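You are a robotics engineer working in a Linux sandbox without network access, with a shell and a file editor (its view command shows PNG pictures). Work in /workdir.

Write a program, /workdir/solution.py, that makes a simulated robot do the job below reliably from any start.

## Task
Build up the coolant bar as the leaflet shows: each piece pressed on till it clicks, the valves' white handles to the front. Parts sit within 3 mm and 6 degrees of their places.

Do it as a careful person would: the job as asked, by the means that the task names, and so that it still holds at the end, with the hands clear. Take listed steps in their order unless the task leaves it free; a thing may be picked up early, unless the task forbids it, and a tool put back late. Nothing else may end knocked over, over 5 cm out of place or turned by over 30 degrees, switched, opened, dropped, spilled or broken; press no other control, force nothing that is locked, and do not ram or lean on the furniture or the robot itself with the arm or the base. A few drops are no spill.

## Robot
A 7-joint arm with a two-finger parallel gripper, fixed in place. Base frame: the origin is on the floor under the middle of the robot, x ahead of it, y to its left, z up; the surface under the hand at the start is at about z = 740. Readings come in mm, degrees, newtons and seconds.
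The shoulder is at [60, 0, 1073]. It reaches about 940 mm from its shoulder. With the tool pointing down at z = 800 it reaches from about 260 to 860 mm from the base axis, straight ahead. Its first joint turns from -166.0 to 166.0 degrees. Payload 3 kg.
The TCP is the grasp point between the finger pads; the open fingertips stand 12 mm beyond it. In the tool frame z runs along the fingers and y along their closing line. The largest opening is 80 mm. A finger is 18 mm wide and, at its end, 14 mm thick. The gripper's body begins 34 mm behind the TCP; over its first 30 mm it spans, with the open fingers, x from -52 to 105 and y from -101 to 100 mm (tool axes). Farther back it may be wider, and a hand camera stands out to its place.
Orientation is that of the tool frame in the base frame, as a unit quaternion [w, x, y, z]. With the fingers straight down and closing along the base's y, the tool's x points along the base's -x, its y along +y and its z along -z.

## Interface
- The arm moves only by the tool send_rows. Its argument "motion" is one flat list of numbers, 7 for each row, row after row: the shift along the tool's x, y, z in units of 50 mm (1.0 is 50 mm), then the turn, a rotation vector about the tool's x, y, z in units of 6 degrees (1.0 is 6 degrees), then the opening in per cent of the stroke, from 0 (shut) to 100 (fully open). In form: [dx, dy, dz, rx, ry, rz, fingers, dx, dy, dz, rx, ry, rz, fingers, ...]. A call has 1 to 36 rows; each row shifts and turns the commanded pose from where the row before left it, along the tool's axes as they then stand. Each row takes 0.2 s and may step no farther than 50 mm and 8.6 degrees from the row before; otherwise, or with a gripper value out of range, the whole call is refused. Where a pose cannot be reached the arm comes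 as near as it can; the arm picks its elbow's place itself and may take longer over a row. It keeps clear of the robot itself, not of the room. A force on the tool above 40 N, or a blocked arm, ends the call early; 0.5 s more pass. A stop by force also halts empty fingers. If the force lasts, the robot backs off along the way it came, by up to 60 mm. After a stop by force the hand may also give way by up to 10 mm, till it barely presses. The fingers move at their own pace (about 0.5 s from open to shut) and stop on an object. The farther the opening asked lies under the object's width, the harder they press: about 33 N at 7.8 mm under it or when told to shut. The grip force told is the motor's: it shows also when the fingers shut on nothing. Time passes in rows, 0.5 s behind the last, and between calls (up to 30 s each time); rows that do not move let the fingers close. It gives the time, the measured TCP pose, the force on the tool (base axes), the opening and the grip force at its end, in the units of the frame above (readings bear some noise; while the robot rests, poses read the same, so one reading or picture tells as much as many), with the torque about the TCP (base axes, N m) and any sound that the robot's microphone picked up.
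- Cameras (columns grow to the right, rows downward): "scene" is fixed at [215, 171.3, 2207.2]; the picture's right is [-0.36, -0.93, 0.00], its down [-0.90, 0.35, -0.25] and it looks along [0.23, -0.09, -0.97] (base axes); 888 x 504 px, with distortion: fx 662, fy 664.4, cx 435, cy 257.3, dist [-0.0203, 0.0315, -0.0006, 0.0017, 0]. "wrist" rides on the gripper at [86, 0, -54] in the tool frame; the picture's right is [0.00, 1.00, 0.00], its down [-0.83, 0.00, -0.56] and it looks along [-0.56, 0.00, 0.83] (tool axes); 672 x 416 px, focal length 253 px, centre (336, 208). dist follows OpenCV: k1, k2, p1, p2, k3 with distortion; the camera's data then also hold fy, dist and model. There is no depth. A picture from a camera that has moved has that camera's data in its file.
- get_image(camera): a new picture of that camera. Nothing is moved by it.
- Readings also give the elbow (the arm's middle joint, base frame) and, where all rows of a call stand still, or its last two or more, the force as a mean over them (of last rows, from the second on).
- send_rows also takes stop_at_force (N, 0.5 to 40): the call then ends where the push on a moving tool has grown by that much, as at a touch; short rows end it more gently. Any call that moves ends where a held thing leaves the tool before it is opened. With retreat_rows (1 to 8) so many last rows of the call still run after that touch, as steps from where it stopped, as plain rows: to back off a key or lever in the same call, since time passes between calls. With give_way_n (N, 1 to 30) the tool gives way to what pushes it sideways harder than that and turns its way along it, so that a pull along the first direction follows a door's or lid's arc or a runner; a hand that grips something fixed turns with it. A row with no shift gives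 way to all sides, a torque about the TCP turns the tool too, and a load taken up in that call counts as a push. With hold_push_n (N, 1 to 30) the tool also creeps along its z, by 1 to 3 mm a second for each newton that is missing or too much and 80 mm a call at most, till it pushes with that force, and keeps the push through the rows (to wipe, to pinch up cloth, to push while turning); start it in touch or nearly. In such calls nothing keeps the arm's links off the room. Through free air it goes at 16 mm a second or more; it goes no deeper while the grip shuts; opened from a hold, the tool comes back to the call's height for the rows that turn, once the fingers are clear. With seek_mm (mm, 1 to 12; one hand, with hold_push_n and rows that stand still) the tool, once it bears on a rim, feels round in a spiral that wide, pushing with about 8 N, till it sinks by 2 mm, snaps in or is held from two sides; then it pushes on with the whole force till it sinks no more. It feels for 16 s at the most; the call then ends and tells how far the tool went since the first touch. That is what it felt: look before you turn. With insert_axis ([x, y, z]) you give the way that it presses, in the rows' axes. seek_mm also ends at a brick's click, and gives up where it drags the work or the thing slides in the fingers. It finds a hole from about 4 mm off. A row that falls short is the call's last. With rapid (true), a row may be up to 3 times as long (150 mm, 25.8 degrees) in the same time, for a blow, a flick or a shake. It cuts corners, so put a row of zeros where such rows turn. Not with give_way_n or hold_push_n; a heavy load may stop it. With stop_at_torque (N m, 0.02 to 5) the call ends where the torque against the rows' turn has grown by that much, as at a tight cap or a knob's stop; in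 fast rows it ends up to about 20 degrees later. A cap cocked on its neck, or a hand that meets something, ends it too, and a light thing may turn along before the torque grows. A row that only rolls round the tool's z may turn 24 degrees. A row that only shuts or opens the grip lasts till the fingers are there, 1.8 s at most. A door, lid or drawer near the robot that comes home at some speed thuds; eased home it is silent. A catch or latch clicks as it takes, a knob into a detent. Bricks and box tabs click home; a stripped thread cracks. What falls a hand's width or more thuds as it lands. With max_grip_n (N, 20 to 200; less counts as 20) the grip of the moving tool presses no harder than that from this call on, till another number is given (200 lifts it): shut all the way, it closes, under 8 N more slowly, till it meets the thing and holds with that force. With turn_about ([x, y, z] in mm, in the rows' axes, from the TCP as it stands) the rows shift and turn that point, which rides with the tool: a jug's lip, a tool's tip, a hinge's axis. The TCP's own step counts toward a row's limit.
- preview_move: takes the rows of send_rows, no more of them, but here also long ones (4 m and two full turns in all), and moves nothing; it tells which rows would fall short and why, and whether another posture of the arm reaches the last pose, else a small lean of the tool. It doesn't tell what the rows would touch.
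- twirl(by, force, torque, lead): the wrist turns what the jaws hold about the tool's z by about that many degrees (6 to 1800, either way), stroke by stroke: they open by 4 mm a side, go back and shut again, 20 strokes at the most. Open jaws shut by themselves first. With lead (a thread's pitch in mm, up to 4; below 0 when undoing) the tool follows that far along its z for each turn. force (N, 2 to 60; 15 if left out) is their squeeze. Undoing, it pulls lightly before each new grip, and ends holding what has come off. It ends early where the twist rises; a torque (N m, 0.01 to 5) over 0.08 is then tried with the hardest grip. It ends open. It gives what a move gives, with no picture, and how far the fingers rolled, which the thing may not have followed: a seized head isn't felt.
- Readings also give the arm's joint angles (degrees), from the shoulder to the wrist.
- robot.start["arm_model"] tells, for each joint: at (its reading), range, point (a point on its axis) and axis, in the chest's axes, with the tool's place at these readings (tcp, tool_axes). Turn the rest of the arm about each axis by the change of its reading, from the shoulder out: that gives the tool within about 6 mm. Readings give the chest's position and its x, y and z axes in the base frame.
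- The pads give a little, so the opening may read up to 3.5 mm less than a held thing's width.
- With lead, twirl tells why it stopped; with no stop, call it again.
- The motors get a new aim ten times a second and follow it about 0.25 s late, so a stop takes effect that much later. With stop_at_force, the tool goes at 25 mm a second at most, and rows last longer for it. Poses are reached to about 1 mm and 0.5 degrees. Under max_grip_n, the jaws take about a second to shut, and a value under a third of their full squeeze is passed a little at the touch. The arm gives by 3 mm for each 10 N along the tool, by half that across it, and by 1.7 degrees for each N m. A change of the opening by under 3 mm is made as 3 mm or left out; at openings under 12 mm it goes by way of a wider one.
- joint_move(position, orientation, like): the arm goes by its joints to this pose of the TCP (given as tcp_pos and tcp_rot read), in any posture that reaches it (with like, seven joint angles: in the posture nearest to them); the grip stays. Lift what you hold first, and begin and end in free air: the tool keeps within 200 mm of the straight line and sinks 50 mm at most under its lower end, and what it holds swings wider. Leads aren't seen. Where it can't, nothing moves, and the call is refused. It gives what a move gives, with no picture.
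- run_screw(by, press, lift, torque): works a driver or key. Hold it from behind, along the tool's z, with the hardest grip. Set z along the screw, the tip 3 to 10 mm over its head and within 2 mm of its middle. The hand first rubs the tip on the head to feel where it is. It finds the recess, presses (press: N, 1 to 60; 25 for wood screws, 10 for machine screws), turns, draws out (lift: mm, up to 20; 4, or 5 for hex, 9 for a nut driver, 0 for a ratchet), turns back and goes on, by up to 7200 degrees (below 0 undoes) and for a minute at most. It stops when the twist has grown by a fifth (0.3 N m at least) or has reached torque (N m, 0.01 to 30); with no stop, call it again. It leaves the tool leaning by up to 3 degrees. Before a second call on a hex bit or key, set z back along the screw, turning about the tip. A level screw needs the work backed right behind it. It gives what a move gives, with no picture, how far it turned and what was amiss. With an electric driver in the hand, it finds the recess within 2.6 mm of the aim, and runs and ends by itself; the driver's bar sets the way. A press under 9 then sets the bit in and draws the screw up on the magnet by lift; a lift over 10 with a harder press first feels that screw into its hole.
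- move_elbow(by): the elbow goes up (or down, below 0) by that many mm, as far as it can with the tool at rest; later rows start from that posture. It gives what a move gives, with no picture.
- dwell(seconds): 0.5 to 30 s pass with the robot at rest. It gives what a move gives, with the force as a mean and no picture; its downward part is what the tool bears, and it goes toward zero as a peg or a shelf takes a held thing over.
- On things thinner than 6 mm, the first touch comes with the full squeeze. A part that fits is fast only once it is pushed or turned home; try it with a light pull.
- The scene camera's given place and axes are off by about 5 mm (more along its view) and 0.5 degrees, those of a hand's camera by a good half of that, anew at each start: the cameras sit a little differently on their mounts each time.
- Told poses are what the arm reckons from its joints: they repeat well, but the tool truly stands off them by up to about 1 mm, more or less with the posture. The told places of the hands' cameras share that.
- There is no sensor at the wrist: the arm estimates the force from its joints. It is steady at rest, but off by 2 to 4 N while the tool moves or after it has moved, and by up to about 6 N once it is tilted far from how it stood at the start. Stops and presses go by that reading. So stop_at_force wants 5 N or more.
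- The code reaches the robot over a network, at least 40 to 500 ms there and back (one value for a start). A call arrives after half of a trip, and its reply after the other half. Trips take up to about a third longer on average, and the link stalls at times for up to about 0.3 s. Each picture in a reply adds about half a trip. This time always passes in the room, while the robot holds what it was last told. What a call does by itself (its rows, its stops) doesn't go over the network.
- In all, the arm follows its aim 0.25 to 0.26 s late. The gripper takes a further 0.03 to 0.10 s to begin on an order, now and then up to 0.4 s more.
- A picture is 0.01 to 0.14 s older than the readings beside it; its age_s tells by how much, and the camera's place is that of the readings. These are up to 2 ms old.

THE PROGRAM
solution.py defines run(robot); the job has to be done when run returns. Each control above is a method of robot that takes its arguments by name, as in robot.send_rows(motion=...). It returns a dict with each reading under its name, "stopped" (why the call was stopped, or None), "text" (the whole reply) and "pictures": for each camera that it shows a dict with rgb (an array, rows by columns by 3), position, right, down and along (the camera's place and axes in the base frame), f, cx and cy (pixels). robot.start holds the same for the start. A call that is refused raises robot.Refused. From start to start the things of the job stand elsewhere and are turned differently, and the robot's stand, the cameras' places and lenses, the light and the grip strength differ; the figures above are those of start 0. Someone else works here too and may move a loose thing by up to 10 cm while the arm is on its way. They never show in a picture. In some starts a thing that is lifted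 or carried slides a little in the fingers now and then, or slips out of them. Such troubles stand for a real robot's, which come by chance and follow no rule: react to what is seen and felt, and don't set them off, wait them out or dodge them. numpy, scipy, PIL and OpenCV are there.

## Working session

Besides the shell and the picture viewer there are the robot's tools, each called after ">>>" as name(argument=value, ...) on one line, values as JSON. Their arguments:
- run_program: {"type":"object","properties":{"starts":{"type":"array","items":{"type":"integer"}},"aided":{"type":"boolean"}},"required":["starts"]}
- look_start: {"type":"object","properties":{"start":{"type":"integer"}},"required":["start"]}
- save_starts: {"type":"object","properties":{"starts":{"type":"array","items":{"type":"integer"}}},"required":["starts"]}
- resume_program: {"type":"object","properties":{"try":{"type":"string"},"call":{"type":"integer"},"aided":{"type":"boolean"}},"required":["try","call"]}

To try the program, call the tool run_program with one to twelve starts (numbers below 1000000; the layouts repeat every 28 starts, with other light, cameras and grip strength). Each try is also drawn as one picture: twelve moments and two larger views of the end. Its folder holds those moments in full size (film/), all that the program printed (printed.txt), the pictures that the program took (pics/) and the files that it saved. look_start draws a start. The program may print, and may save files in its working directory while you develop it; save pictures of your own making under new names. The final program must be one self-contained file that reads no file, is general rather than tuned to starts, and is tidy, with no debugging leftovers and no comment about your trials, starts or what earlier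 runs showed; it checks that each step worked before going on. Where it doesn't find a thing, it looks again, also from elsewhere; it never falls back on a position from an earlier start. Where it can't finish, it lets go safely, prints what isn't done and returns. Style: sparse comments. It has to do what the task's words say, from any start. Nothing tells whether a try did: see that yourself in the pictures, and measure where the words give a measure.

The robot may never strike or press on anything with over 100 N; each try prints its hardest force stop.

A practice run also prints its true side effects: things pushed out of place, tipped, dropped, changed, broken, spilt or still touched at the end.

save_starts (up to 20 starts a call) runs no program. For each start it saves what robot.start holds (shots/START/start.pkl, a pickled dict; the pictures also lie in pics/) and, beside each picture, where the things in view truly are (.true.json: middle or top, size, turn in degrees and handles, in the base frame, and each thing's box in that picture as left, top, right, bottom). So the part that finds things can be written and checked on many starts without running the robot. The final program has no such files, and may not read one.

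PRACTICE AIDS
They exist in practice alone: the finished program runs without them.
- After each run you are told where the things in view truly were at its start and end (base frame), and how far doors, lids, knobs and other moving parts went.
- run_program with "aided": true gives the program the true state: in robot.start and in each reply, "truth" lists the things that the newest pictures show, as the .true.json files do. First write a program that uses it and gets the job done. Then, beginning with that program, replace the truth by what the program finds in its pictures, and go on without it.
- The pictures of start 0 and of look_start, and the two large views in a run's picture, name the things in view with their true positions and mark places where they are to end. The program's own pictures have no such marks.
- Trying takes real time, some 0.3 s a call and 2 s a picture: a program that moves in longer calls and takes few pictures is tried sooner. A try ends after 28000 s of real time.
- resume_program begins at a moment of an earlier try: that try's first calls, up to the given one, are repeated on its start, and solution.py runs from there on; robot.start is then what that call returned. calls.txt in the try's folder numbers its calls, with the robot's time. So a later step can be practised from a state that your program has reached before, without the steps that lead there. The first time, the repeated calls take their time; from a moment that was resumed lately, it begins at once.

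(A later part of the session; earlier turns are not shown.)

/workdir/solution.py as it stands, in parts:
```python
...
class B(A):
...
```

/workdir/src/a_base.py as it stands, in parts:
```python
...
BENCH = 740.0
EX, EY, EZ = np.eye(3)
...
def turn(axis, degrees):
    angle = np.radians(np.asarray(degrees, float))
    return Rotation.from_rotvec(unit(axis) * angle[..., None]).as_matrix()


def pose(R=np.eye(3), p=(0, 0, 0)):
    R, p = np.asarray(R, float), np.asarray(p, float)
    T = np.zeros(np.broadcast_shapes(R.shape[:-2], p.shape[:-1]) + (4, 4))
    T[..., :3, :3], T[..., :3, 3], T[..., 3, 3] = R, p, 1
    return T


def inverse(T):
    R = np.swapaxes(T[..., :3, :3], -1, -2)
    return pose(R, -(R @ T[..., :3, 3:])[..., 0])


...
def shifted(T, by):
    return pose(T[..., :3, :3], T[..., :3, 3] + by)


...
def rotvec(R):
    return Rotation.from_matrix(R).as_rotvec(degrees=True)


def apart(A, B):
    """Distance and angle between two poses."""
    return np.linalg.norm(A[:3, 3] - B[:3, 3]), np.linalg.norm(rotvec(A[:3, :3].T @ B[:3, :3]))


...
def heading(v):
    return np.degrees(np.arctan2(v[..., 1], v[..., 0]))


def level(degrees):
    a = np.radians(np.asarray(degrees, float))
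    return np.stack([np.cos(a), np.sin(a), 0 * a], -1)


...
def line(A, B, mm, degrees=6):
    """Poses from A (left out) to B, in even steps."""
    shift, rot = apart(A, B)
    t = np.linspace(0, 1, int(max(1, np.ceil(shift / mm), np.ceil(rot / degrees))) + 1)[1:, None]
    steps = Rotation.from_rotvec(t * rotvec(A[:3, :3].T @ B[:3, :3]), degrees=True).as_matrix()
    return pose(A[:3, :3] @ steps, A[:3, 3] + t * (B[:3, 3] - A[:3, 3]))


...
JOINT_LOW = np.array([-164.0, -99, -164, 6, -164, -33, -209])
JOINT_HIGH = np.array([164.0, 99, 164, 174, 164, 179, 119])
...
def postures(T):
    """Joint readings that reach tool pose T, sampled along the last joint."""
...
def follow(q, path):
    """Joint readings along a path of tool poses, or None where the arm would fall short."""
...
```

View /workdir/v/sc0.png

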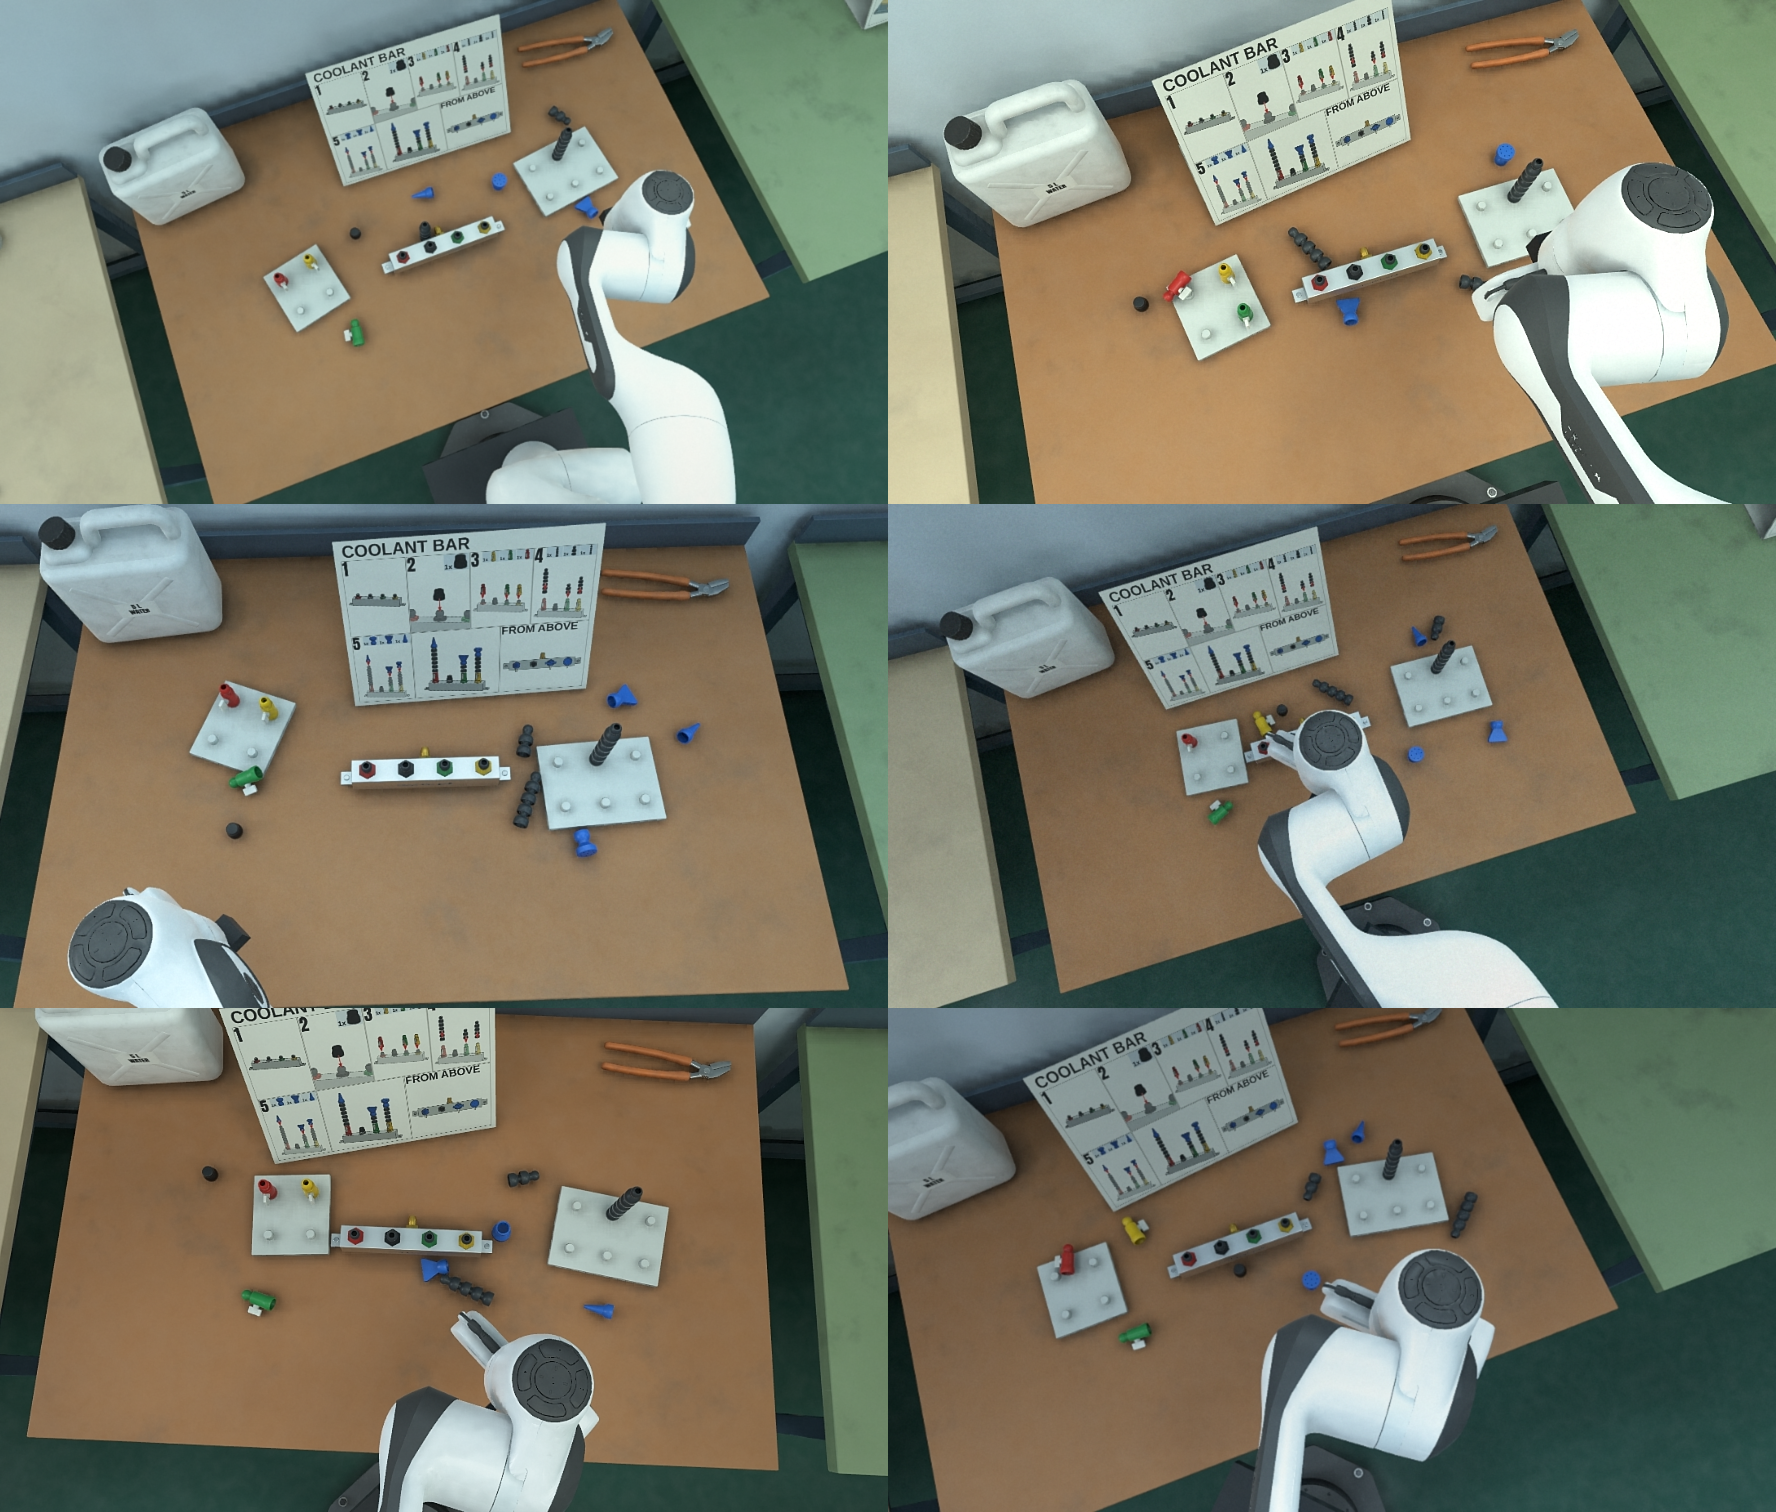

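```bash
cd /workdir; cat > dev/e1.py <<'E'

def reading(o):
    w, x, y, z = o["tcp_rot"]
    return pose(Rotation.from_quat([x, y, z, w]).as_matrix(), o["tcp_pos"])

def toolR(az, tilt, roll):
    return turn(EZ, az) @ turn(EY, -tilt) @ np.diag([-1., 1, -1]) @ turn(EZ, roll)

def run(robot):
    import time
    np.set_printoptions(precision=1, suppress=True, linewidth=150)
    o = robot.start
    rest = np.array([0, 0, 0, 110, 0, 70, -45])
    tests = [((600, 0, 1100), 0, 0, 0), ((600, 300, 1100), 20, 34, 180), ((550, -100, 1100), 90, 45, 0), ((550, -100, 1100), -90, 45, 180), ((500, 0, 1100), 180, 45, 180),
             ((600, 0, 1100), 0, 80, 180), ((600, 0, 1100), 0, 45, 0), ((600, 0, 1100), 50, 45, 180), ((600, 0, 1100), -50, 75, 0)]
    for k, (p, az, tilt, roll) in enumerate(tests):
        T = pose(toolR(az, tilt, roll), p)
        Q = postures(T)
        if not len(Q):
            print(k, 'no ik'); continue
        cost = (((Q - rest) / (JOINT_HIGH - JOINT_LOW) * 2) ** 4).sum(1) + 0.1 * (((Q - rest) / 100) ** 2).sum(1)
        q = Q[cost.argmin()]
        x, y, z, w = Rotation.from_matrix(T[:3, :3]).as_quat()
        t0 = o['time']
        try:
            o = robot.joint_move(position=list(map(float, p)), orientation=[w, x, y, z], like=q.tolist())
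        except robot.Refused as e:
            print(k, 'refused', e); continue
        if k == 0: print(o['text'])
        print(k, 'plan', q, 'got-plan', np.array(o['joint angles']) - q, 'err', reading(o)[:3, 3] - p, round(apart(reading(o), T)[1], 2), 'dt', round(o['time'] - t0, 1), o['stopped'], o['force'])
        for d in ([0, 0, -100], [0, 0, 100], [0, 0, 0]):
            A = reading(o); B = shifted(A, np.array(d, float)); path = line(A, B, 20)
            q0 = np.array(o['joint angles']); tr = follow(q0, path)
            rows = []
            for P, N in zip([A] + list(path), path):
                D = inverse(P) @ N
                rows += [*(D[:3, 3] / 50), *(rotvec(D[:3, :3]) / 6), 100]
            o = robot.send_rows(motion=[float(v) for v in rows])
            print('    dq', np.array(o['joint angles']) - q0, 'vs follow', None if tr is None else np.array(o['joint angles']) - tr[-1], 'err', reading(o)[:3, 3] - B[:3, 3], o['force'])
    print(robot.preview_move(motion=[0, 0, 10, 0, 0, 0, 100]))
E
cat src/a_base.py dev/e1.py > solution.py
```

```text
(no output)
```

>>> run_program(starts=[0,1], aided=true)

```text
start 0: the program ran to its end; ended at 69 s after 37 calls; force stops 0; side effects: none; picture: runs/008_start0/film.png
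truly, at the start (base frame, mm): blanking cap middle [696.0, 179.0, 752.0], turned -42.0 degrees; red valve middle [638.0, 367.0, 781.0], turned -77.0 degrees; green valve middle [480.0, 258.0, 750.0], turned 73.0 degrees; yellow valve middle [655.0, 291.0, 781.0], turned -65.0 degrees; long jointed pipe middle [705.0, -330.0, 823.0], turned -82.0 degrees; short jointed pipe middle [797.0, -378.0, 753.0], turned -61.0 degrees; medium jointed pipe middle [632.0, 31.0, 789.0], turned 129.0 degrees; jet nozzle middle [730.0, 2.0, 749.0], turned 16.0 degrees; fan nozzle middle [562.0, -346.0, 750.0], turned 105.0 degrees; rose nozzle middle [690.0, -174.0, 759.0], turned 39.0 degrees; pipe board middle [666.0, -335.0, 751.0], turned -82.0 degrees
truly, at the end (base frame, mm): blanking cap middle [696.0, 179.0, 752.0], turned -42.0 degrees; red valve middle [638.0, 367.0, 781.0], turned -77.0 degrees; green valve middle [480.0, 258.0, 750.0], turned 73.0 degrees; yellow valve middle [655.0, 291.0, 781.0], turned -65.0 degrees; long jointed pipe middle [705.0, -330.0, 823.0], turned -82.0 degrees; short jointed pipe middle [797.0, -378.0, 753.0], turned -61.0 degrees; fan nozzle middle [562.0, -346.0, 750.0], turned 105.0 degrees; rose nozzle middle [690.0, -174.0, 759.0], turned 39.0 degrees; leaflet middle [906.0, -46.0, 873.0], turned -92.0 degrees
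plan [-77.3 -75.8  86.6 146.   25.7   8.8  55. ] got-plan [ 0.1  0.6 -0.3  0.1 -2.2 -0.2  1.7] err [ 0.1  0.1 -0.3] 0.16 dt 2.7 None [-1.6, -0.9, 1.0]
    dq [-3.3 -5.2 13.6  0.6  4.3 -5.1  9.3] vs follow [ 0.  -0.3  0.1  0.1 -0.  -0.1  0.2] err [ 0.  -0.3  0. ] [-2.1, 0.0, 1.4]
    dq [  3.4   5.4 -13.7  -0.5  -4.7   5.   -9.3] vs follow [ 0.1  0.2 -0.1  0.  -0.2  0.  -0.1] err [-0.2  0.2  0.3] [-1.5, -0.8, -0.7]
    dq [-0.1 -0.1  0.  -0.1  0.1  0.1  0.2] vs follow [-0.1 -0.1  0.  -0.1  0.1  0.   0.1] err [0.  0.1 0. ] [-1.7, -1.2, -0.5]
{'stopped': None, 'text': 'would fall short: row 1 (row 1: joint 1 at its end (1 is at the shoulder); short by 44.0 mm and 0.0 degrees; another posture of the arm reaches the last pose)', 'would fall short': 'row 1 (row 1: joint 1 at its end (1 is at the shoulder); short by 44.0 mm and 0.0 degrees; another posture of the arm reaches the last pose)', 'truth': [{'name': 'blanking cap', 'centre': [696.0, 179.0, 752.0], 'size': [26.0, 26.0, 24.0], 'yaw': -42.0, 'tilt': 0, 'foot_top_z': [740.0, 764.0]}, {'name': 'red valve', 'centre': [638.0, 367.0, 781.0], 'size': [26.0, 42.0, 57.0], 'yaw': -77.0, 'tilt': 0, 'foot_top_z': [752.0, 809.0]}, {'name': 'green valve', 'centre': [480.0, 258.0, 750.0], 'size': [26.0, 42.0, 57.0], 'yaw': 73.0, 'tilt': 93, 'foot_top_z': [730.0, 769.0]}, {'name': 'yellow valve', 'centre': [655.0, 291.0, 781.0], 'size': [26.0, 42.0, 57.0], 'yaw': -65.0, 'tilt': 0, 'foot_top_z': [752.0, 809.0]}, {'name': 'long jointed pipe', 'centre': [705.0, -330.0, 823.0], 'size': [26.0, 26.0, 141.0], 'yaw': -82.0, 'tilt': 0, 'foot_top_z': [752.0, 893.0]}, {'name': 'short jointed pipe', 'centre': [797.0, -378.0, 753.0], 'size': [26.0, 26.0, 55.0], 'yaw': -61.0, 'tilt': 91, 'foot_top_z': [734.0, 771.0]}, {'name': 'medium jointed pipe',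 'centre': [632.0, 31.0, 789.0], 'size': [26.0, 26.0, 98.0], 'yaw': 129.0, 'tilt': 0, 'foot_top_z': [740.0, 838.0]}, {'name': 'jet nozzle', 'centre': [730.0, 2.0, 749.0], 'size': [26.0, 26.0, 50.0], 'yaw': 16.0, 'tilt': 105, 'foot_top_z': [726.0, 773.0]}, {'name': 'fan nozzle', 'centre': [562.0, -346.0, 750.0], 'size': [42.0, 26.0, 46.0], 'yaw': 105.0, 'tilt': 104, 'foot_top_z': [732.0, 768.0]}, {'name': 'rose nozzle', 'centre': [690.0, -174.0, 759.0], 'size': [34.0, 34.0, 38.0], 'yaw': 39.0, 'tilt': 0, 'foot_top_z': [740.0, 778.0]}, {'name': 'leaflet', 'centre': [906.0, -46.0, 873.0], 'size': [420.0, 193.0, 265.0], 'yaw': -92.0, 'tilt': 0, 'foot_top_z': [740.0, 1005.0]}], 'pictures': {}}

start 1: the program ran to its end; ended at 82 s after 37 calls; force stops 0; side effects: none; picture: runs/008_start1/film.png
truly, at the start (base frame, mm): blanking cap middle [663.0, 463.0, 752.0], turned 97.0 degrees; red valve middle [664.0, 389.0, 765.0], turned 57.0 degrees; green valve middle [577.0, 288.0, 781.0], turned -93.0 degrees; yellow valve middle [656.0, 297.0, 781.0], turned -69.0 degrees; long jointed pipe middle [655.0, -260.0, 823.0], turned -90.0 degrees; short jointed pipe middle [516.0, -125.0, 753.0], turned -118.0 degrees; medium jointed pipe middle [674.0, 144.0, 753.0], turned 26.0 degrees; jet nozzle middle [552.0, -396.0, 749.0], turned -50.0 degrees; fan nozzle middle [539.0, 109.0, 750.0], turned 79.0 degrees; rose nozzle middle [740.0, -273.0, 759.0], turned 144.0 degrees; pipe board middle [615.0, -260.0, 751.0], turned -90.0 degrees
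truly, at the end (base frame, mm): blanking cap middle [663.0, 463.0, 752.0], turned 97.0 degrees; red valve middle [664.0, 389.0, 765.0], turned 57.0 degrees; green valve middle [577.0, 288.0, 781.0], turned -93.0 degrees; yellow valve middle [656.0, 297.0, 781.0], turned -69.0 degrees; long jointed pipe middle [655.0, -260.0, 823.0], turned -90.0 degrees; short jointed pipe middle [516.0, -125.0, 753.0], turned -118.0 degrees; medium jointed pipe middle [674.0, 144.0, 753.0], turned 26.0 degrees; jet nozzle middle [552.0, -396.0, 749.0], turned -50.0 degrees; rose nozzle middle [740.0, -273.0, 759.0], turned 144.0 degrees; leaflet middle [898.0, 104.0, 873.0], turned -81.0 degrees; pipe board middle [615.0, -260.0, 751.0], turned -90.0 degrees
4]
    dq [-3.3 -5.1 13.6  0.5  4.3 -5.   9.4] vs follow [-0.   0.1  0.   0.1 -0.  -0.2  0.2] err [-0.3 -0.3 -0. ] [-0.2, -3.2, 0.3]
    dq [  3.4   5.4 -13.7  -0.6  -4.6   5.   -9.2] vs follow [ 0.   0.2 -0.1 -0.2 -0.2  0.1 -0. ] err [ 0.2  0.8 -0.1] [-0.1, -4.5, -1.1]
    dq [ 0.  -0.2  0.   0.   0.   0.1  0.1] vs follow [-0.  -0.1  0.  -0.   0.  -0.1  0.1] err [0.1 0.  0.1] [-0.1, -4.7, -0.9]
{'stopped': None, 'text': 'would fall short: row 1 (row 1: joint 1 at its end (1 is at the shoulder); short by 43.0 mm and 0.0 degrees; another posture of the arm reaches the last pose)', 'would fall short': 'row 1 (row 1: joint 1 at its end (1 is at the shoulder); short by 43.0 mm and 0.0 degrees; another posture of the arm reaches the last pose)', 'truth': [{'name': 'blanking cap', 'centre': [663.0, 463.0, 752.0], 'size': [26.0, 26.0, 24.0], 'yaw': 97.0, 'tilt': 0, 'foot_top_z': [740.0, 764.0]}, {'name': 'red valve', 'centre': [664.0, 389.0, 765.0], 'size': [26.0, 42.0, 57.0], 'yaw': 57.0, 'tilt': 93, 'foot_top_z': [747.0, 783.0]}, {'name':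 'green valve', 'centre': [577.0, 288.0, 781.0], 'size': [26.0, 42.0, 57.0], 'yaw': -93.0, 'tilt': 0, 'foot_top_z': [752.0, 809.0]}, {'name': 'yellow valve', 'centre': [656.0, 297.0, 781.0], 'size': [26.0, 42.0, 57.0], 'yaw': -69.0, 'tilt': 0, 'foot_top_z': [752.0, 809.0]}, {'name': 'long jointed pipe', 'centre': [655.0, -260.0, 823.0], 'size': [26.0, 26.0, 141.0], 'yaw': -90.0, 'tilt': 0, 'foot_top_z': [752.0, 893.0]}, {'name': 'short jointed pipe', 'centre': [516.0, -125.0, 753.0], 'size': [26.0, 26.0, 55.0], 'yaw': -118.0, 'tilt': 90, 'foot_top_z': [740.0, 766.0]}, {'name': 'medium jointed pipe', 'centre': [674.0, 144.0, 753.0], 'size': [26.0, 26.0, 98.0], 'yaw': 26.0, 'tilt': 90, 'foot_top_z': [740.0, 766.0]}, {'name': 'jet nozzle', 'centre': [552.0, -396.0, 749.0], 'size': [26.0, 26.0, 50.0], 'yaw': -50.0, 'tilt': 105, 'foot_top_z': [725.0, 774.0]}, {'name': 'fan nozzle', 'centre': [539.0, 109.0, 750.0], 'size': [42.0, 26.0, 46.0], 'yaw': 79.0, 'tilt': 104, 'foot_top_z': [732.0, 768.0]}, {'name': 'rose nozzle', 'centre': [740.0, -273.0, 759.0], 'size': [34.0, 34.0, 38.0], 'yaw': 144.0, 'tilt': 0, 'foot_top_z': [740.0, 778.0]}, {'name': 'leaflet', 'centre': [898.0, 104.0, 873.0], 'size': [420.0, 193.0, 265.0], 'yaw': -81.0, 'tilt': 0, 'foot_top_z': [740.0, 1005.0]}, {'name': 'pipe board', 'centre': [615.0, -260.0, 751.0], 'size': [200.0, 150.0, 23.0], 'yaw': -90.0, 'tilt': 0, 'foot_top_z': [740.0, 763.0]}], 'pictures': {}}
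```

```bash
cd /workdir; ls -la --time-style=full-iso runs | tail -3; cat runs/008*/printed.txt | head -70
```

```text
drwxr-xr-x 4 agent agent 4096 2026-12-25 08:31:43.344556108 +0000 007_start0
drwxr-xr-x 4 agent agent 4096 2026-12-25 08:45:33.488584718 +0000 008_start0
drwxr-xr-x 4 agent agent 4096 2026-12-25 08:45:45.876585145 +0000 008_start1
time: 2.3
tcp_pos: [599.9, 0.7, 1100.1]
tcp_rot: [0.001, 0.002, 1.0, 0.0]
force: [0.2, 0.1, 0.2]
ft_torque: [-0.06, -0.16, 0.03]
width: 79.9
grasp_force: 0.1
joint angles: [-24.9, -2.8, 24.6, 117.2, 1.3, 65.2, -0.7]
elbow: [127.9, 6.0, 1392.1]
chest position: [-0.1, -0.1, 1073.0]
chest axes: [[1.0, 0.0001, 0.0], [-0.0001, 1.0, 0.0], [0.0, 0.0, 1.0]]
0 plan [-26.4  -2.8  26.  117.2   1.3  65.3  -1. ] got-plan [ 1.5 -0.  -1.4  0.  -0.  -0.1  0.3] err [-0.1  0.7  0.1] 0.26 dt 2.3 None [0.2, 0.1, 0.2]
    dq [  1.    6.4  -0.5   8.4  -3.2 -14.1   2.2] vs follow [ 0.7 -0.1 -0.8  0.1  0.1  0.1 -0.2] err [-0.2 -0.7  0.1] [-0.1, 0.8, 0.1]
    dq [ 0.4 -6.5 -0.9 -8.2  3.2 14.  -2.3] vs follow [ 0.8 -0.  -0.7  0.1  0.  -0.1 -0.1] err [ 0.   0.5 -0.4] [-1.5, -0.5, -1.5]
    dq [-0.1  0.1  0.   0.   0.   0.   0. ] vs follow [-0.1  0.   0.   0.   0.1 -0.1 -0.2] err [ 0.1 -0.2 -0.3] [-1.5, -0.5, -1.4]
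1 plan [  29.7   -1.4   -0.9  128.4  -14.6   19.9 -159. ] got-plan [-11.2  -0.   11.2   0.    0.1  -0.2   0.1] err [0.  0.7 0.3] 0.27 dt 4.5 None [-0.1, -2.8, -0.2]
    dq [  1.5   9.8  -4.4   3.2 -19.9 -12.4  17.6] vs follow [ 0.1 -0.2 -0.1  0.3  0.1  0.   0.2] err [-1.2 -0.6  0.3] [-0.4, -1.3, 1.2]
    dq [ -3.   -9.9   5.9  -3.1  20.2  12.4 -17.8] vs follow [ 0.   0.1  0.  -0.2  0.2  0.1 -0.3] err [ 0.9  0.  -0.8] [-2.2, -2.0, -0.6]
    dq [ 0.   0.1  0.   0.1 -0.1 -0.1  0.2] vs follow [ 0.   0.   0.   0.1 -0.2 -0.   0.3] err [ 0.  -0.1 -0.2] [-2.2, -2.0, -0.5]
2 plan [ -42.3    1.4   16.   116.    39.    87.2 -127. ] got-plan [ 31.4   0.1 -31.7  -0.2   0.6   0.6  -0.3] err [0.1 0.  0.4] 0.08 dt 2.4 None [0.1, -0.1, -1.4]
    dq [ 0.   7.   0.8  5.8  2.9 -9.2 -8.6] vs follow [-0.2  0.1  0.3 -0.1 -0.1  0.1 -0. ] err [ 0.   0.6 -0.1] [-0.1, 0.2, -0.4]
    dq [-0.4 -7.1 -0.3 -5.8 -3.1  9.1  8.6] vs follow [-0.2 -0.1  0.2  0.  -0.2 -0.2  0.1] err [-0.3 -0.6  0. ] [-1.2, 0.9, -1.9]
    dq [ 0.   0.1 -0.1  0.   0.1  0.1 -0.1] vs follow [ 0.   0.1 -0.1 -0.   0.1  0.  -0.1] err [-0.1  0.2 -0.2] [-1.3, 0.9, -1.9]
3 plan [  9.8  -8.   -6.6 128.5 -49.2  71.3 -65. ] got-plan [-2.7  0.1  2.5 -0.1  0.6 -0.2 -0.5] err [0.1 0.  0.5] 0.21 dt 2.9 None [-2.6, 1.4, -0.6]
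    dq [-1.   8.2 -0.6  5.1 -4.6 -9.6 10.1] vs follow [-0.2  0.1  0.2 -0.1  0.1  0.   0. ] err [ 0.2 -0.2 -0.3] [-1.2, 1.4, 1.7]
    dq [ 0.6 -8.4  1.  -4.8  4.4  9.4 -9.8] vs follow [-0.2 -0.3  0.2  0.4 -0.2 -0.4  0.2] err [-0.9  0.2  0.2] [-1.4, 1.8, -0.3]
    dq [ 0.   0.   0.   0.  -0.1  0.   0.1] vs follow [ 0.   0.   0.   0.  -0.1  0.   0.1] err [ 0.1 -0.1 -0.4] [-1.3, 1.9, -0.3]
4 plan [  7.3  10.1  -7.9 101.1   0.7 113.9  -1. ] got-plan [-2.6  0.1  2.9 -0.2 -0.4  0.2  0.4] err [ 0.  -0.4  0.5] 0.21 dt 2.3 None [-0.5, 3.4, -1.4]
    dq [ -0.2   5.    0.2   8.3   0.3 -13.2  -0.3] vs follow [-0.1  0.2  0.1 -0.2 -0.1  0.  -0. ] err [ 0.6  0.  -1. ] [-0.3, 4.2, 0.8]
    dq [-0.1 -5.3  0.1 -8.  -0.3 12.9  0.3] vs follow [-0.1 -0.5  0.2  0.4 -0.  -0.4  0. ] err [-1.1  0.2  1.2] [0.4, 3.5, -1.7]
    dq [ 0.   0.1  0.  -0.1  0.   0.1  0. ] vs follow [-0.   0.1 -0.  -0.1  0.1  0.   0. ] err [ 0.1  0.1 -0.5] [-0.3, 3.7, -1.4]
5 plan [  69.9  -44.2  -71.8  145.7 -162.6   35.5  -55. ] got-plan [-1.4  2.6  1.4 -0.3 -0.8 -1.1  3.3] err [-0.6 -0.   0. ] 0.21 dt 4.6 None [-2.4, -4.3, -0.4]
    dq [ 10.4 -39.5 -15.8   4.5  -0.7  13.9 -39.4] vs follow None err [-0.1  0.2 65.4] [-2.0, -3.0, -0.4]
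    dq [-0.8  3.4 13.9 -3.2 18.7 -1.1 -7.2] vs follow [ 0.2 -0.  -0.  -0.2  0.5  0.1 -0.3] err [1.2 0.  0. ] [-3.5, -1.6, -2.7]
    dq [ 0.  -0.1 -0.1  0.  -0.3  0.   0.1] vs follow [ 0.  -0.2 -0.1  0.  -0.4  0.   0.2] err [ 0.   0.1 -0.4] [-3.4, -1.6, -2.6]
6 plan [-26.4 -15.3  32.8 146.2  44.7   2.8 -35. ] got-plan [ 2.5  0.2 -2.8  0.6 -4.1 -0.7  3.5] err [-0.3  0.5  0. ] 0.26 dt 5.2 None [-1.0, -2.5, 1.7]
    dq [  50.4   18.9  -51.   -20.4  111.5   -8.1 -115.7] vs follow None err [ 0.7 -1.2  0.4] [0.0, -2.1, -0.1]
    dq [ -47.8  -18.7   48.3   20.6 -113.3    7.8  116.8] vs follow None err [-0.7  1.7 -0.2] [-0.8, -2.2, -2.0]
    dq [ 0.1  0.1 -0.1  0.   0.2 -0.1 -0.2] vs follow [ 0.3  0.1 -0.3 -0.   0.3 -0.1 -0.4] err [ 0.1 -0.1 -0.2] [-0.8, -2.2, -1.8]
7 plan [-34.8 -11.9  25.7 134.1  62.7  49.   81. ] got-plan [ 4.6  0.4 -4.3  0.2 -0.6 -1.1  0.4] err [ 0.6 -0.1 -0.6] 0.33 dt 3.4 None [-1.4, -0.7, -0.8]
    dq [  2.3  10.2   0.4   3.2   9.6  -9.4 -14.4] vs follow [ 0.8 -0.2 -0.9  0.1 -0.   0.1 -0.2] err [-0.4 -0.2  0.5] [-2.0, -1.1, -0.6]
    dq [ -5.  -10.4   2.1  -3.3  -9.2   9.8  14.2] vs follow [-3.6 -0.2  3.3 -0.1  0.5  0.6 -0.1] err [ 0.4 -0.4 -0.6] [-0.6, -0.6, -2.6]
    dq [ 0.1  0.1  0.   0.   0.   0.  -0.1] vs follow [ 0.1  0.  -0.   0.  -0.   0.   0. ] err [ 0.1  0.4 -0.1] [-0.9, -0.8, -2.3]
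8 plan [-77.3 -75.8  86.6 146.   25.7   8.8  55. ] got-plan [ 0.1  0.6 -0.3  0.1 -2.2 -0.2  1.7] err [ 0.1  0.1 -0.3] 0.16 dt 2.7 None [-1.6, -0.9, 1.0]
    dq [-3.3 -5.2 13.6  0.6  4.3 -5.1  9.3] vs follow [ 0.  -0.3  0.1  0.1 -0.  -0.1  0.2] err [ 0.  -0.3  0. ] [-2.1, 0.0, 1.4]
    dq [  3.4   5.4 -13.7  -0.5  -4.7   5.   -9.3] vs follow [ 0.1  0.2 -0.1  0.  -0.2  0.  -0.1] err [-0.2  0.2  0.3] [-1.5, -0.8, -0.7]
    dq [-0.1 -0.1  0.  -0.1  0.1  0.1  0.2] vs follow [-0.1 -0.1  0.  -0.1  0.1  0.   0.1] err [0.  0.1 0. ] [-1.7, -1.2, -0.5]
{'stopped': None, 'text': 'would fall short: row 1 (row 1: joint 1 at its end (1 is at the shoulder); short by 44.0 mm and 0.0 degrees; another posture of the arm reaches the last pose)', 'would fall short': 'row 1 (row 1: joint 1 at its end (1 is at the shoulder); short by 44.0 mm and 0.0 degrees; another posture of the arm reaches the last pose)', 'truth': [{'name': 'blanking cap', 'centre': [696.0, 179.0, 752.0], 'size': [26.0, 26.0, 24.0], 'yaw': -42.0, 'tilt': 0, 'foot_top_z': [740.0, 764.0]}, {'name': 'red valve', 'centre': [638.0, 367.0, 781.0], 'size': [26.0, 42.0, 57.0], 'yaw': -77.0, 'tilt': 0, 'foot_top_z': [752.0, 809.0]}, {'name': 'green valve', 'centre': [480.0, 258.0, 750.0], 'size': [26.0, 42.0, 57.0], 'yaw': 73.0, 'tilt': 93, 'foot_top_z': [730.0, 769.0]}, {'name': 'yellow valve', 'centre': [655.0, 291.0, 781.0], 'size': [26.0, 42.0, 57.0], 'yaw': -65.0, 'tilt': 0, 'foot_top_z': [752.0, 809.0]}, {'name': 'long jointed pipe', 'centre': [705.0, -330.0, 823.0], 'size': [26.0, 26.0, 141.0], 'yaw': -82.0, 'tilt': 0, 'foot_top_z': [752.0, 893.0]}, {'name': 'short jointed pipe', 'centre': [797.0, -378.0, 753.0], 'size': [26.0, 26.0, 55.0], 'yaw': -61.0, 'tilt': 91, 'foot_top_z': [734.0, 771.0]}, {'name': 'medium jointed pipe',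 'centre': [632.0, 31.0, 789.0], 'size': [26.0, 26.0, 98.0], 'yaw': 129.0, 'tilt': 0, 'foot_top_z': [740.0, 838.0]}, {'name': 'jet nozzle', 'centre': [730.0, 2.0, 749.0], 'size': [26.0, 26.0, 50.0], 'yaw': 16.0, 'tilt': 105, 'foot_top_z': [726.0, 773.0]}, {'name': 'fan nozzle', 'centre': [562.0, -346.0, 750.0], 'size': [42.0, 26.0, 46.0], 'yaw': 105.0, 'tilt': 104, 'foot_top_z': [732.0, 768.0]}, {'name': 'rose nozzle', 'centre': [690.0, -174.0, 759.0], 'size': [34.0, 34.0, 38.0], 'yaw': 39.0, 'tilt': 0, 'foot_top_z': [740.0, 778.0]}, {'name': 'leaflet', 'centre': [906.0, -46.0, 873.0], 'size': [420.0, 193.0, 265.0], 'yaw': -92.0, 'tilt': 0, 'foot_top_z': [740.0, 1005.0]}], 'pictures': {}}
time: 1.9
tcp_pos: [600.7, 0.3, 1100.0]
tcp_rot: [0.0, 0.0, 1.0, -0.001]
force: [0.4, 0.1, -0.7]
ft_torque: [0.02, 0.13, -0.06]
width: 79.9
grasp_force: 0.1
joint angles: [-24.8, -2.7, 24.5, 117.1, 1.1, 65.4, -0.8]
elbow: [128.9, 6.0, 1391.9]
chest position: [-0.0, -0.1, 1072.9]
chest axes: [[1.0, 0.0, -0.0001], [0.0, 1.0, 0.0], [0.0001, 0.0, 1.0]]
0 plan [-26.4  -2.8  26.  117.2   1.3  65.3  -1. ] got-plan [ 1.6  0.1 -1.5 -0.1 -0.2  0.1  0.2] err [0.7 0.3 0. ] 0.11 dt 1.9 None [0.4, 0.1, -0.7]
    dq [  1.1   6.4  -0.5   8.4  -3.2 -14.3   2.4] vs follow [ 0.8 -0.2 -0.8  0.2  0.1 -0.1 -0. ] err [-0.7  0.   0. ] [0.5, 0.9, 0.0]
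    dq [ 0.3 -6.6 -0.9 -8.1  3.3 14.  -2.4] vs follow [ 0.7 -0.1 -0.7  0.1  0.1 -0.1  0. ] err [-0.5  0.2 -0.2] [0.1, 0.2, -2.2]
    dq [ 0.   0.   0.   0.  -0.1  0.   0. ] vs follow [-0.   0.1 -0.  -0.1 -0.1  0.1  0. ] err [ 0.  -0.1 -0.4] [-0.1, 0.1, -2.1]
1 plan [  29.7   -1.4   -0.9  128.4  -14.6   19.9 -159. ] got-plan [-11.8  -0.   11.8  -0.1   0.8   0.1  -0.4] err [-0.2  0.2  0.2] 0.16 dt 4.8 None [1.8, -0.3, 0.6]
    dq [  1.4   9.9  -4.3   3.1 -19.8 -12.5  17.3] vs follow [ 0.1 -0.  -0.2 -0.  -0.4 -0.   0.5] err [ 0.1  0.3 -0.1] [1.2, 0.5, 1.1]
    dq [ -2.9  -9.9   5.8  -3.1  20.   12.6 -17.4] vs follow [-0.  -0.  -0.  -0.   0.6  0.2 -0.6] err [-0.1 -0.2 -0.1] [0.8, 0.8, -0.7]
    dq [ 0.   0.   0.   0.  -0.2  0.   0.1] vs follow [-0.   0.  -0.  -0.  -0.3 -0.   0.2] err [0.  0.  0.5] [0.2, 1.2, -0.8]
2 plan [ -42.3    1.4   16.   116.    39.    87.2 -127. ] got-plan [ 30.8   0.  -31.2  -0.1   0.6   0.5  -0.5] err [-0.3 -0.7 -0.4] 0.09 dt 2.7 None [2.6, 4.3, -1.2]
    dq [ 0.   7.1  0.7  5.8  3.1 -9.4 -8.6] vs follow [-0.2  0.1  0.2 -0.1  0.1 -0.  -0.1] err [ 0.3 -0.2 -0.2] [2.8, 2.2, 0.2]
    dq [-0.3 -7.2 -0.3 -5.7 -3.2  9.2  8.7] vs follow [-0.1 -0.2  0.2  0.1 -0.1 -0.2  0.2] err [0.  0.2 1. ] [2.7, 2.5, -0.6]
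```

```bash
cd /workdir; cat > dev/t_head.py <<'E'
exec(open('src/a_base.py').read())
import pickle
def head(pic):
    r, a = np.meshgrid(np.arange(250, 1100, 10.), np.arange(-150, 150, 1.))
    P = (level(a) * r[..., None] + BENCH * EZ - pic['position']) @ np.array([pic['right'], pic['down'], pic['along']]).T
    uv = (P[..., :2] / P[..., 2:] * pic['f'] + [pic['cx'], pic['cy']]).astype(np.float32)
    rgb = cv2.remap(pic['rgb'], uv, None, cv2.INTER_LINEAR).astype(float)
    wood = (rgb[..., 0] > 1.12 * rgb[..., 1]) & (rgb[..., 1] > 1.12 * rgb[..., 2]) & (rgb[..., 0] > 50)
    pts = (level(a) * r[..., None])[wood][:, :2].astype(np.float32)
    m = cv2.moments(cv2.convexHull(pts))
    return heading(np.array([m['m10'], m['m01']])), np.median(rgb[wood], 0), wood.sum()
for s in range(18):
    S = pickle.load(open(f'shots/{s}/start.pkl', 'rb'))
    print(s, head(S['pictures']['scene']), S['tcp_pos'], np.median(S['pictures']['wrist']['rgb'][20:200, 200:470].reshape(-1, 3), 0))
E
python3 dev/t_head.py; tail -1 runs/007_start0/calls.txt; ls -la --time-style=full-iso runs/007_start0/pics | sed -n '4p;$p'
```

```text
0 (np.float64(0.33087819382666933), array([149., 123.,  89.]), np.int64(6628)) [397.8, -237.8, 1087.1] [152. 124.  92.]
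1 (np.float64(1.9352787122860153), array([170., 132.,  90.]), np.int64(5449)) [411.4, -82.7, 1085.8] [187. 147. 106.]
2 (np.float64(48.28385393601472), array([149., 125.,  95.]), np.int64(6301)) [15.9, 439.5, 1011.6] [183. 146. 107.]
3 (np.float64(48.16766856299615), array([130., 105.,  79.]), np.int64(5045)) [362.9, 426.2, 1016.8] [140. 116.  88.]
4 (np.float64(45.409165790079925), array([139., 107.,  75.]), np.int64(5347)) [428.4, 217.1, 1025.6] [147. 113.  80.]
5 (np.float64(37.775501343960364), array([119.,  94.,  71.]), np.int64(5303)) [426.7, 59.7, 1094.7] [141. 114.  86.]
6 (np.float64(-49.822814210603426), array([140., 113.,  83.]), np.int64(6142)) [115.6, -520.0, 1023.4] [131. 117.  94.]
7 (np.float64(51.18176134615809), array([139., 107.,  76.]), np.int64(4251)) [-19.5, 485.1, 1016.1] [125. 110.  95.]
8 (np.float64(40.09184814729705), array([143., 115.,  83.]), np.int64(5051)) [367.1, 422.4, 1015.8] [135. 108.  79.]
9 (np.float64(-2.630070577128583), array([128., 103.,  76.]), np.int64(5280)) [388.4, 290.3, 1007.4] [118.  95.  68.]
10 (np.float64(43.91583774821275), array([190., 155., 117.]), np.int64(4895)) [271.9, 465.3, 1106.7] [147. 121.  92.]
11 (np.float64(44.50311098900999), array([141., 112.,  81.]), np.int64(5271)) [150.6, 440.8, 1061.7] [152. 122.  87.]
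12 (np.float64(35.25933840628799), array([148., 117.,  84.]), np.int64(4967)) [169.7, 409.8, 1051.7] [155. 125.  92.]
13 (np.float64(18.178273824391372), array([121.,  99.,  72.]), np.int64(5632)) [421.5, 241.4, 1088.0] [127. 102.  74.]
14 (np.float64(28.823159129903576), array([150., 120.,  89.]), np.int64(4446)) [386.6, 138.9, 1092.1] [162. 130.  96.]
15 (np.float64(-13.38565063753186), array([154., 116.,  82.]), np.int64(5514)) [539.5, 37.0, 1018.2] [152. 128.  97.]
16 (np.float64(40.83997569336329), array([153., 126.,  94.]), np.int64(5064)) [343.7, 342.9, 1103.6] [143. 119.  92.]
17 (np.float64(42.512836510106375), array([159., 122.,  85.]), np.int64(5896)) [481.2, -63.1, 1008.1] [178. 150. 111.]
207 229.7 s get_image
-rw-r--r-- 1 agent agent    274 1970-01-01 00:00:00.000000000 +0000 000_scene.json
-rw-r--r-- 1 agent agent 508981 1970-01-01 00:00:00.000000000 +0000 239_scene.png
```

```bash
cd /workdir; cat > dev/e2.py <<'E'

import pickle
def reading(o):
    w, x, y, z = o["tcp_rot"]
    return pose(Rotation.from_quat([x, y, z, w]).as_matrix(), o["tcp_pos"])
MOUNT = pose(np.array([[0, 1, 0], [-0.8267, 0, -0.5627], [-0.5627, 0, 0.8267]]).T, (86, 0, -54))
def toolR(az, tilt, roll):
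    return turn(EZ, az) @ turn(EY, -tilt) @ np.diag([-1., 1, -1]) @ turn(EZ, roll)
def run(robot):
    rest = np.array([0, 0, 0, 110, 0, 70, -45])
    T = {t['name']: t for t in robot.start['truth']}
    c = np.mean([t['centre'] for n, t in T.items() if 'valve' in n and 'board' not in n], 0)[:2] / 2 + np.array(T['long jointed pipe']['centre'][:2]) / 2
    h = heading(c); H = turn(EZ, h)
    shots = [dict(robot.start, name='start')]
    o = robot.start
    plan = [('n0', (430, 0, 1130), toolR(0, 0, 0)), ('nl', (430, 330, 1130), toolR(15, 0, 0)), ('nr', (430, -330, 1130), toolR(-15, 0, 0)),
            ('fr', (720, -340, 1170), toolR(-10, 34, 180)), ('f0', (720, 0, 1170), toolR(0, 34, 180)), ('fl', (720, 340, 1170), toolR(10, 34, 180))]
    for name, p, R in plan:
        P = pose(H @ R, H @ (np.array(p) - R @ MOUNT[:3, 3]))
        Q = postures(P)
        if not len(Q):
            print(name, 'no ik'); continue
        rest[0] = heading(P[:3, 3])
        cost = (((Q - rest) / (JOINT_HIGH - JOINT_LOW) * 2) ** 4).sum(1) + 0.1 * (((Q - rest) / 100) ** 2).sum(1)
        q = Q[cost.argmin()]
        x, y, z, w = Rotation.from_matrix(P[:3, :3]).as_quat()
        o = robot.joint_move(position=P[:3, 3].tolist(), orientation=[w, x, y, z], like=q.tolist())
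        if o['stopped']: print(name, o['stopped'])
        s = robot.get_image(camera='wrist')
        shots.append(dict(o, pictures=s['pictures'], truth=s['truth'], name=name))
    pickle.dump(shots, open('shots.pkl', 'wb'))
E
cat src/a_base.py dev/e2.py > solution.py
```

```text
(no output)
```

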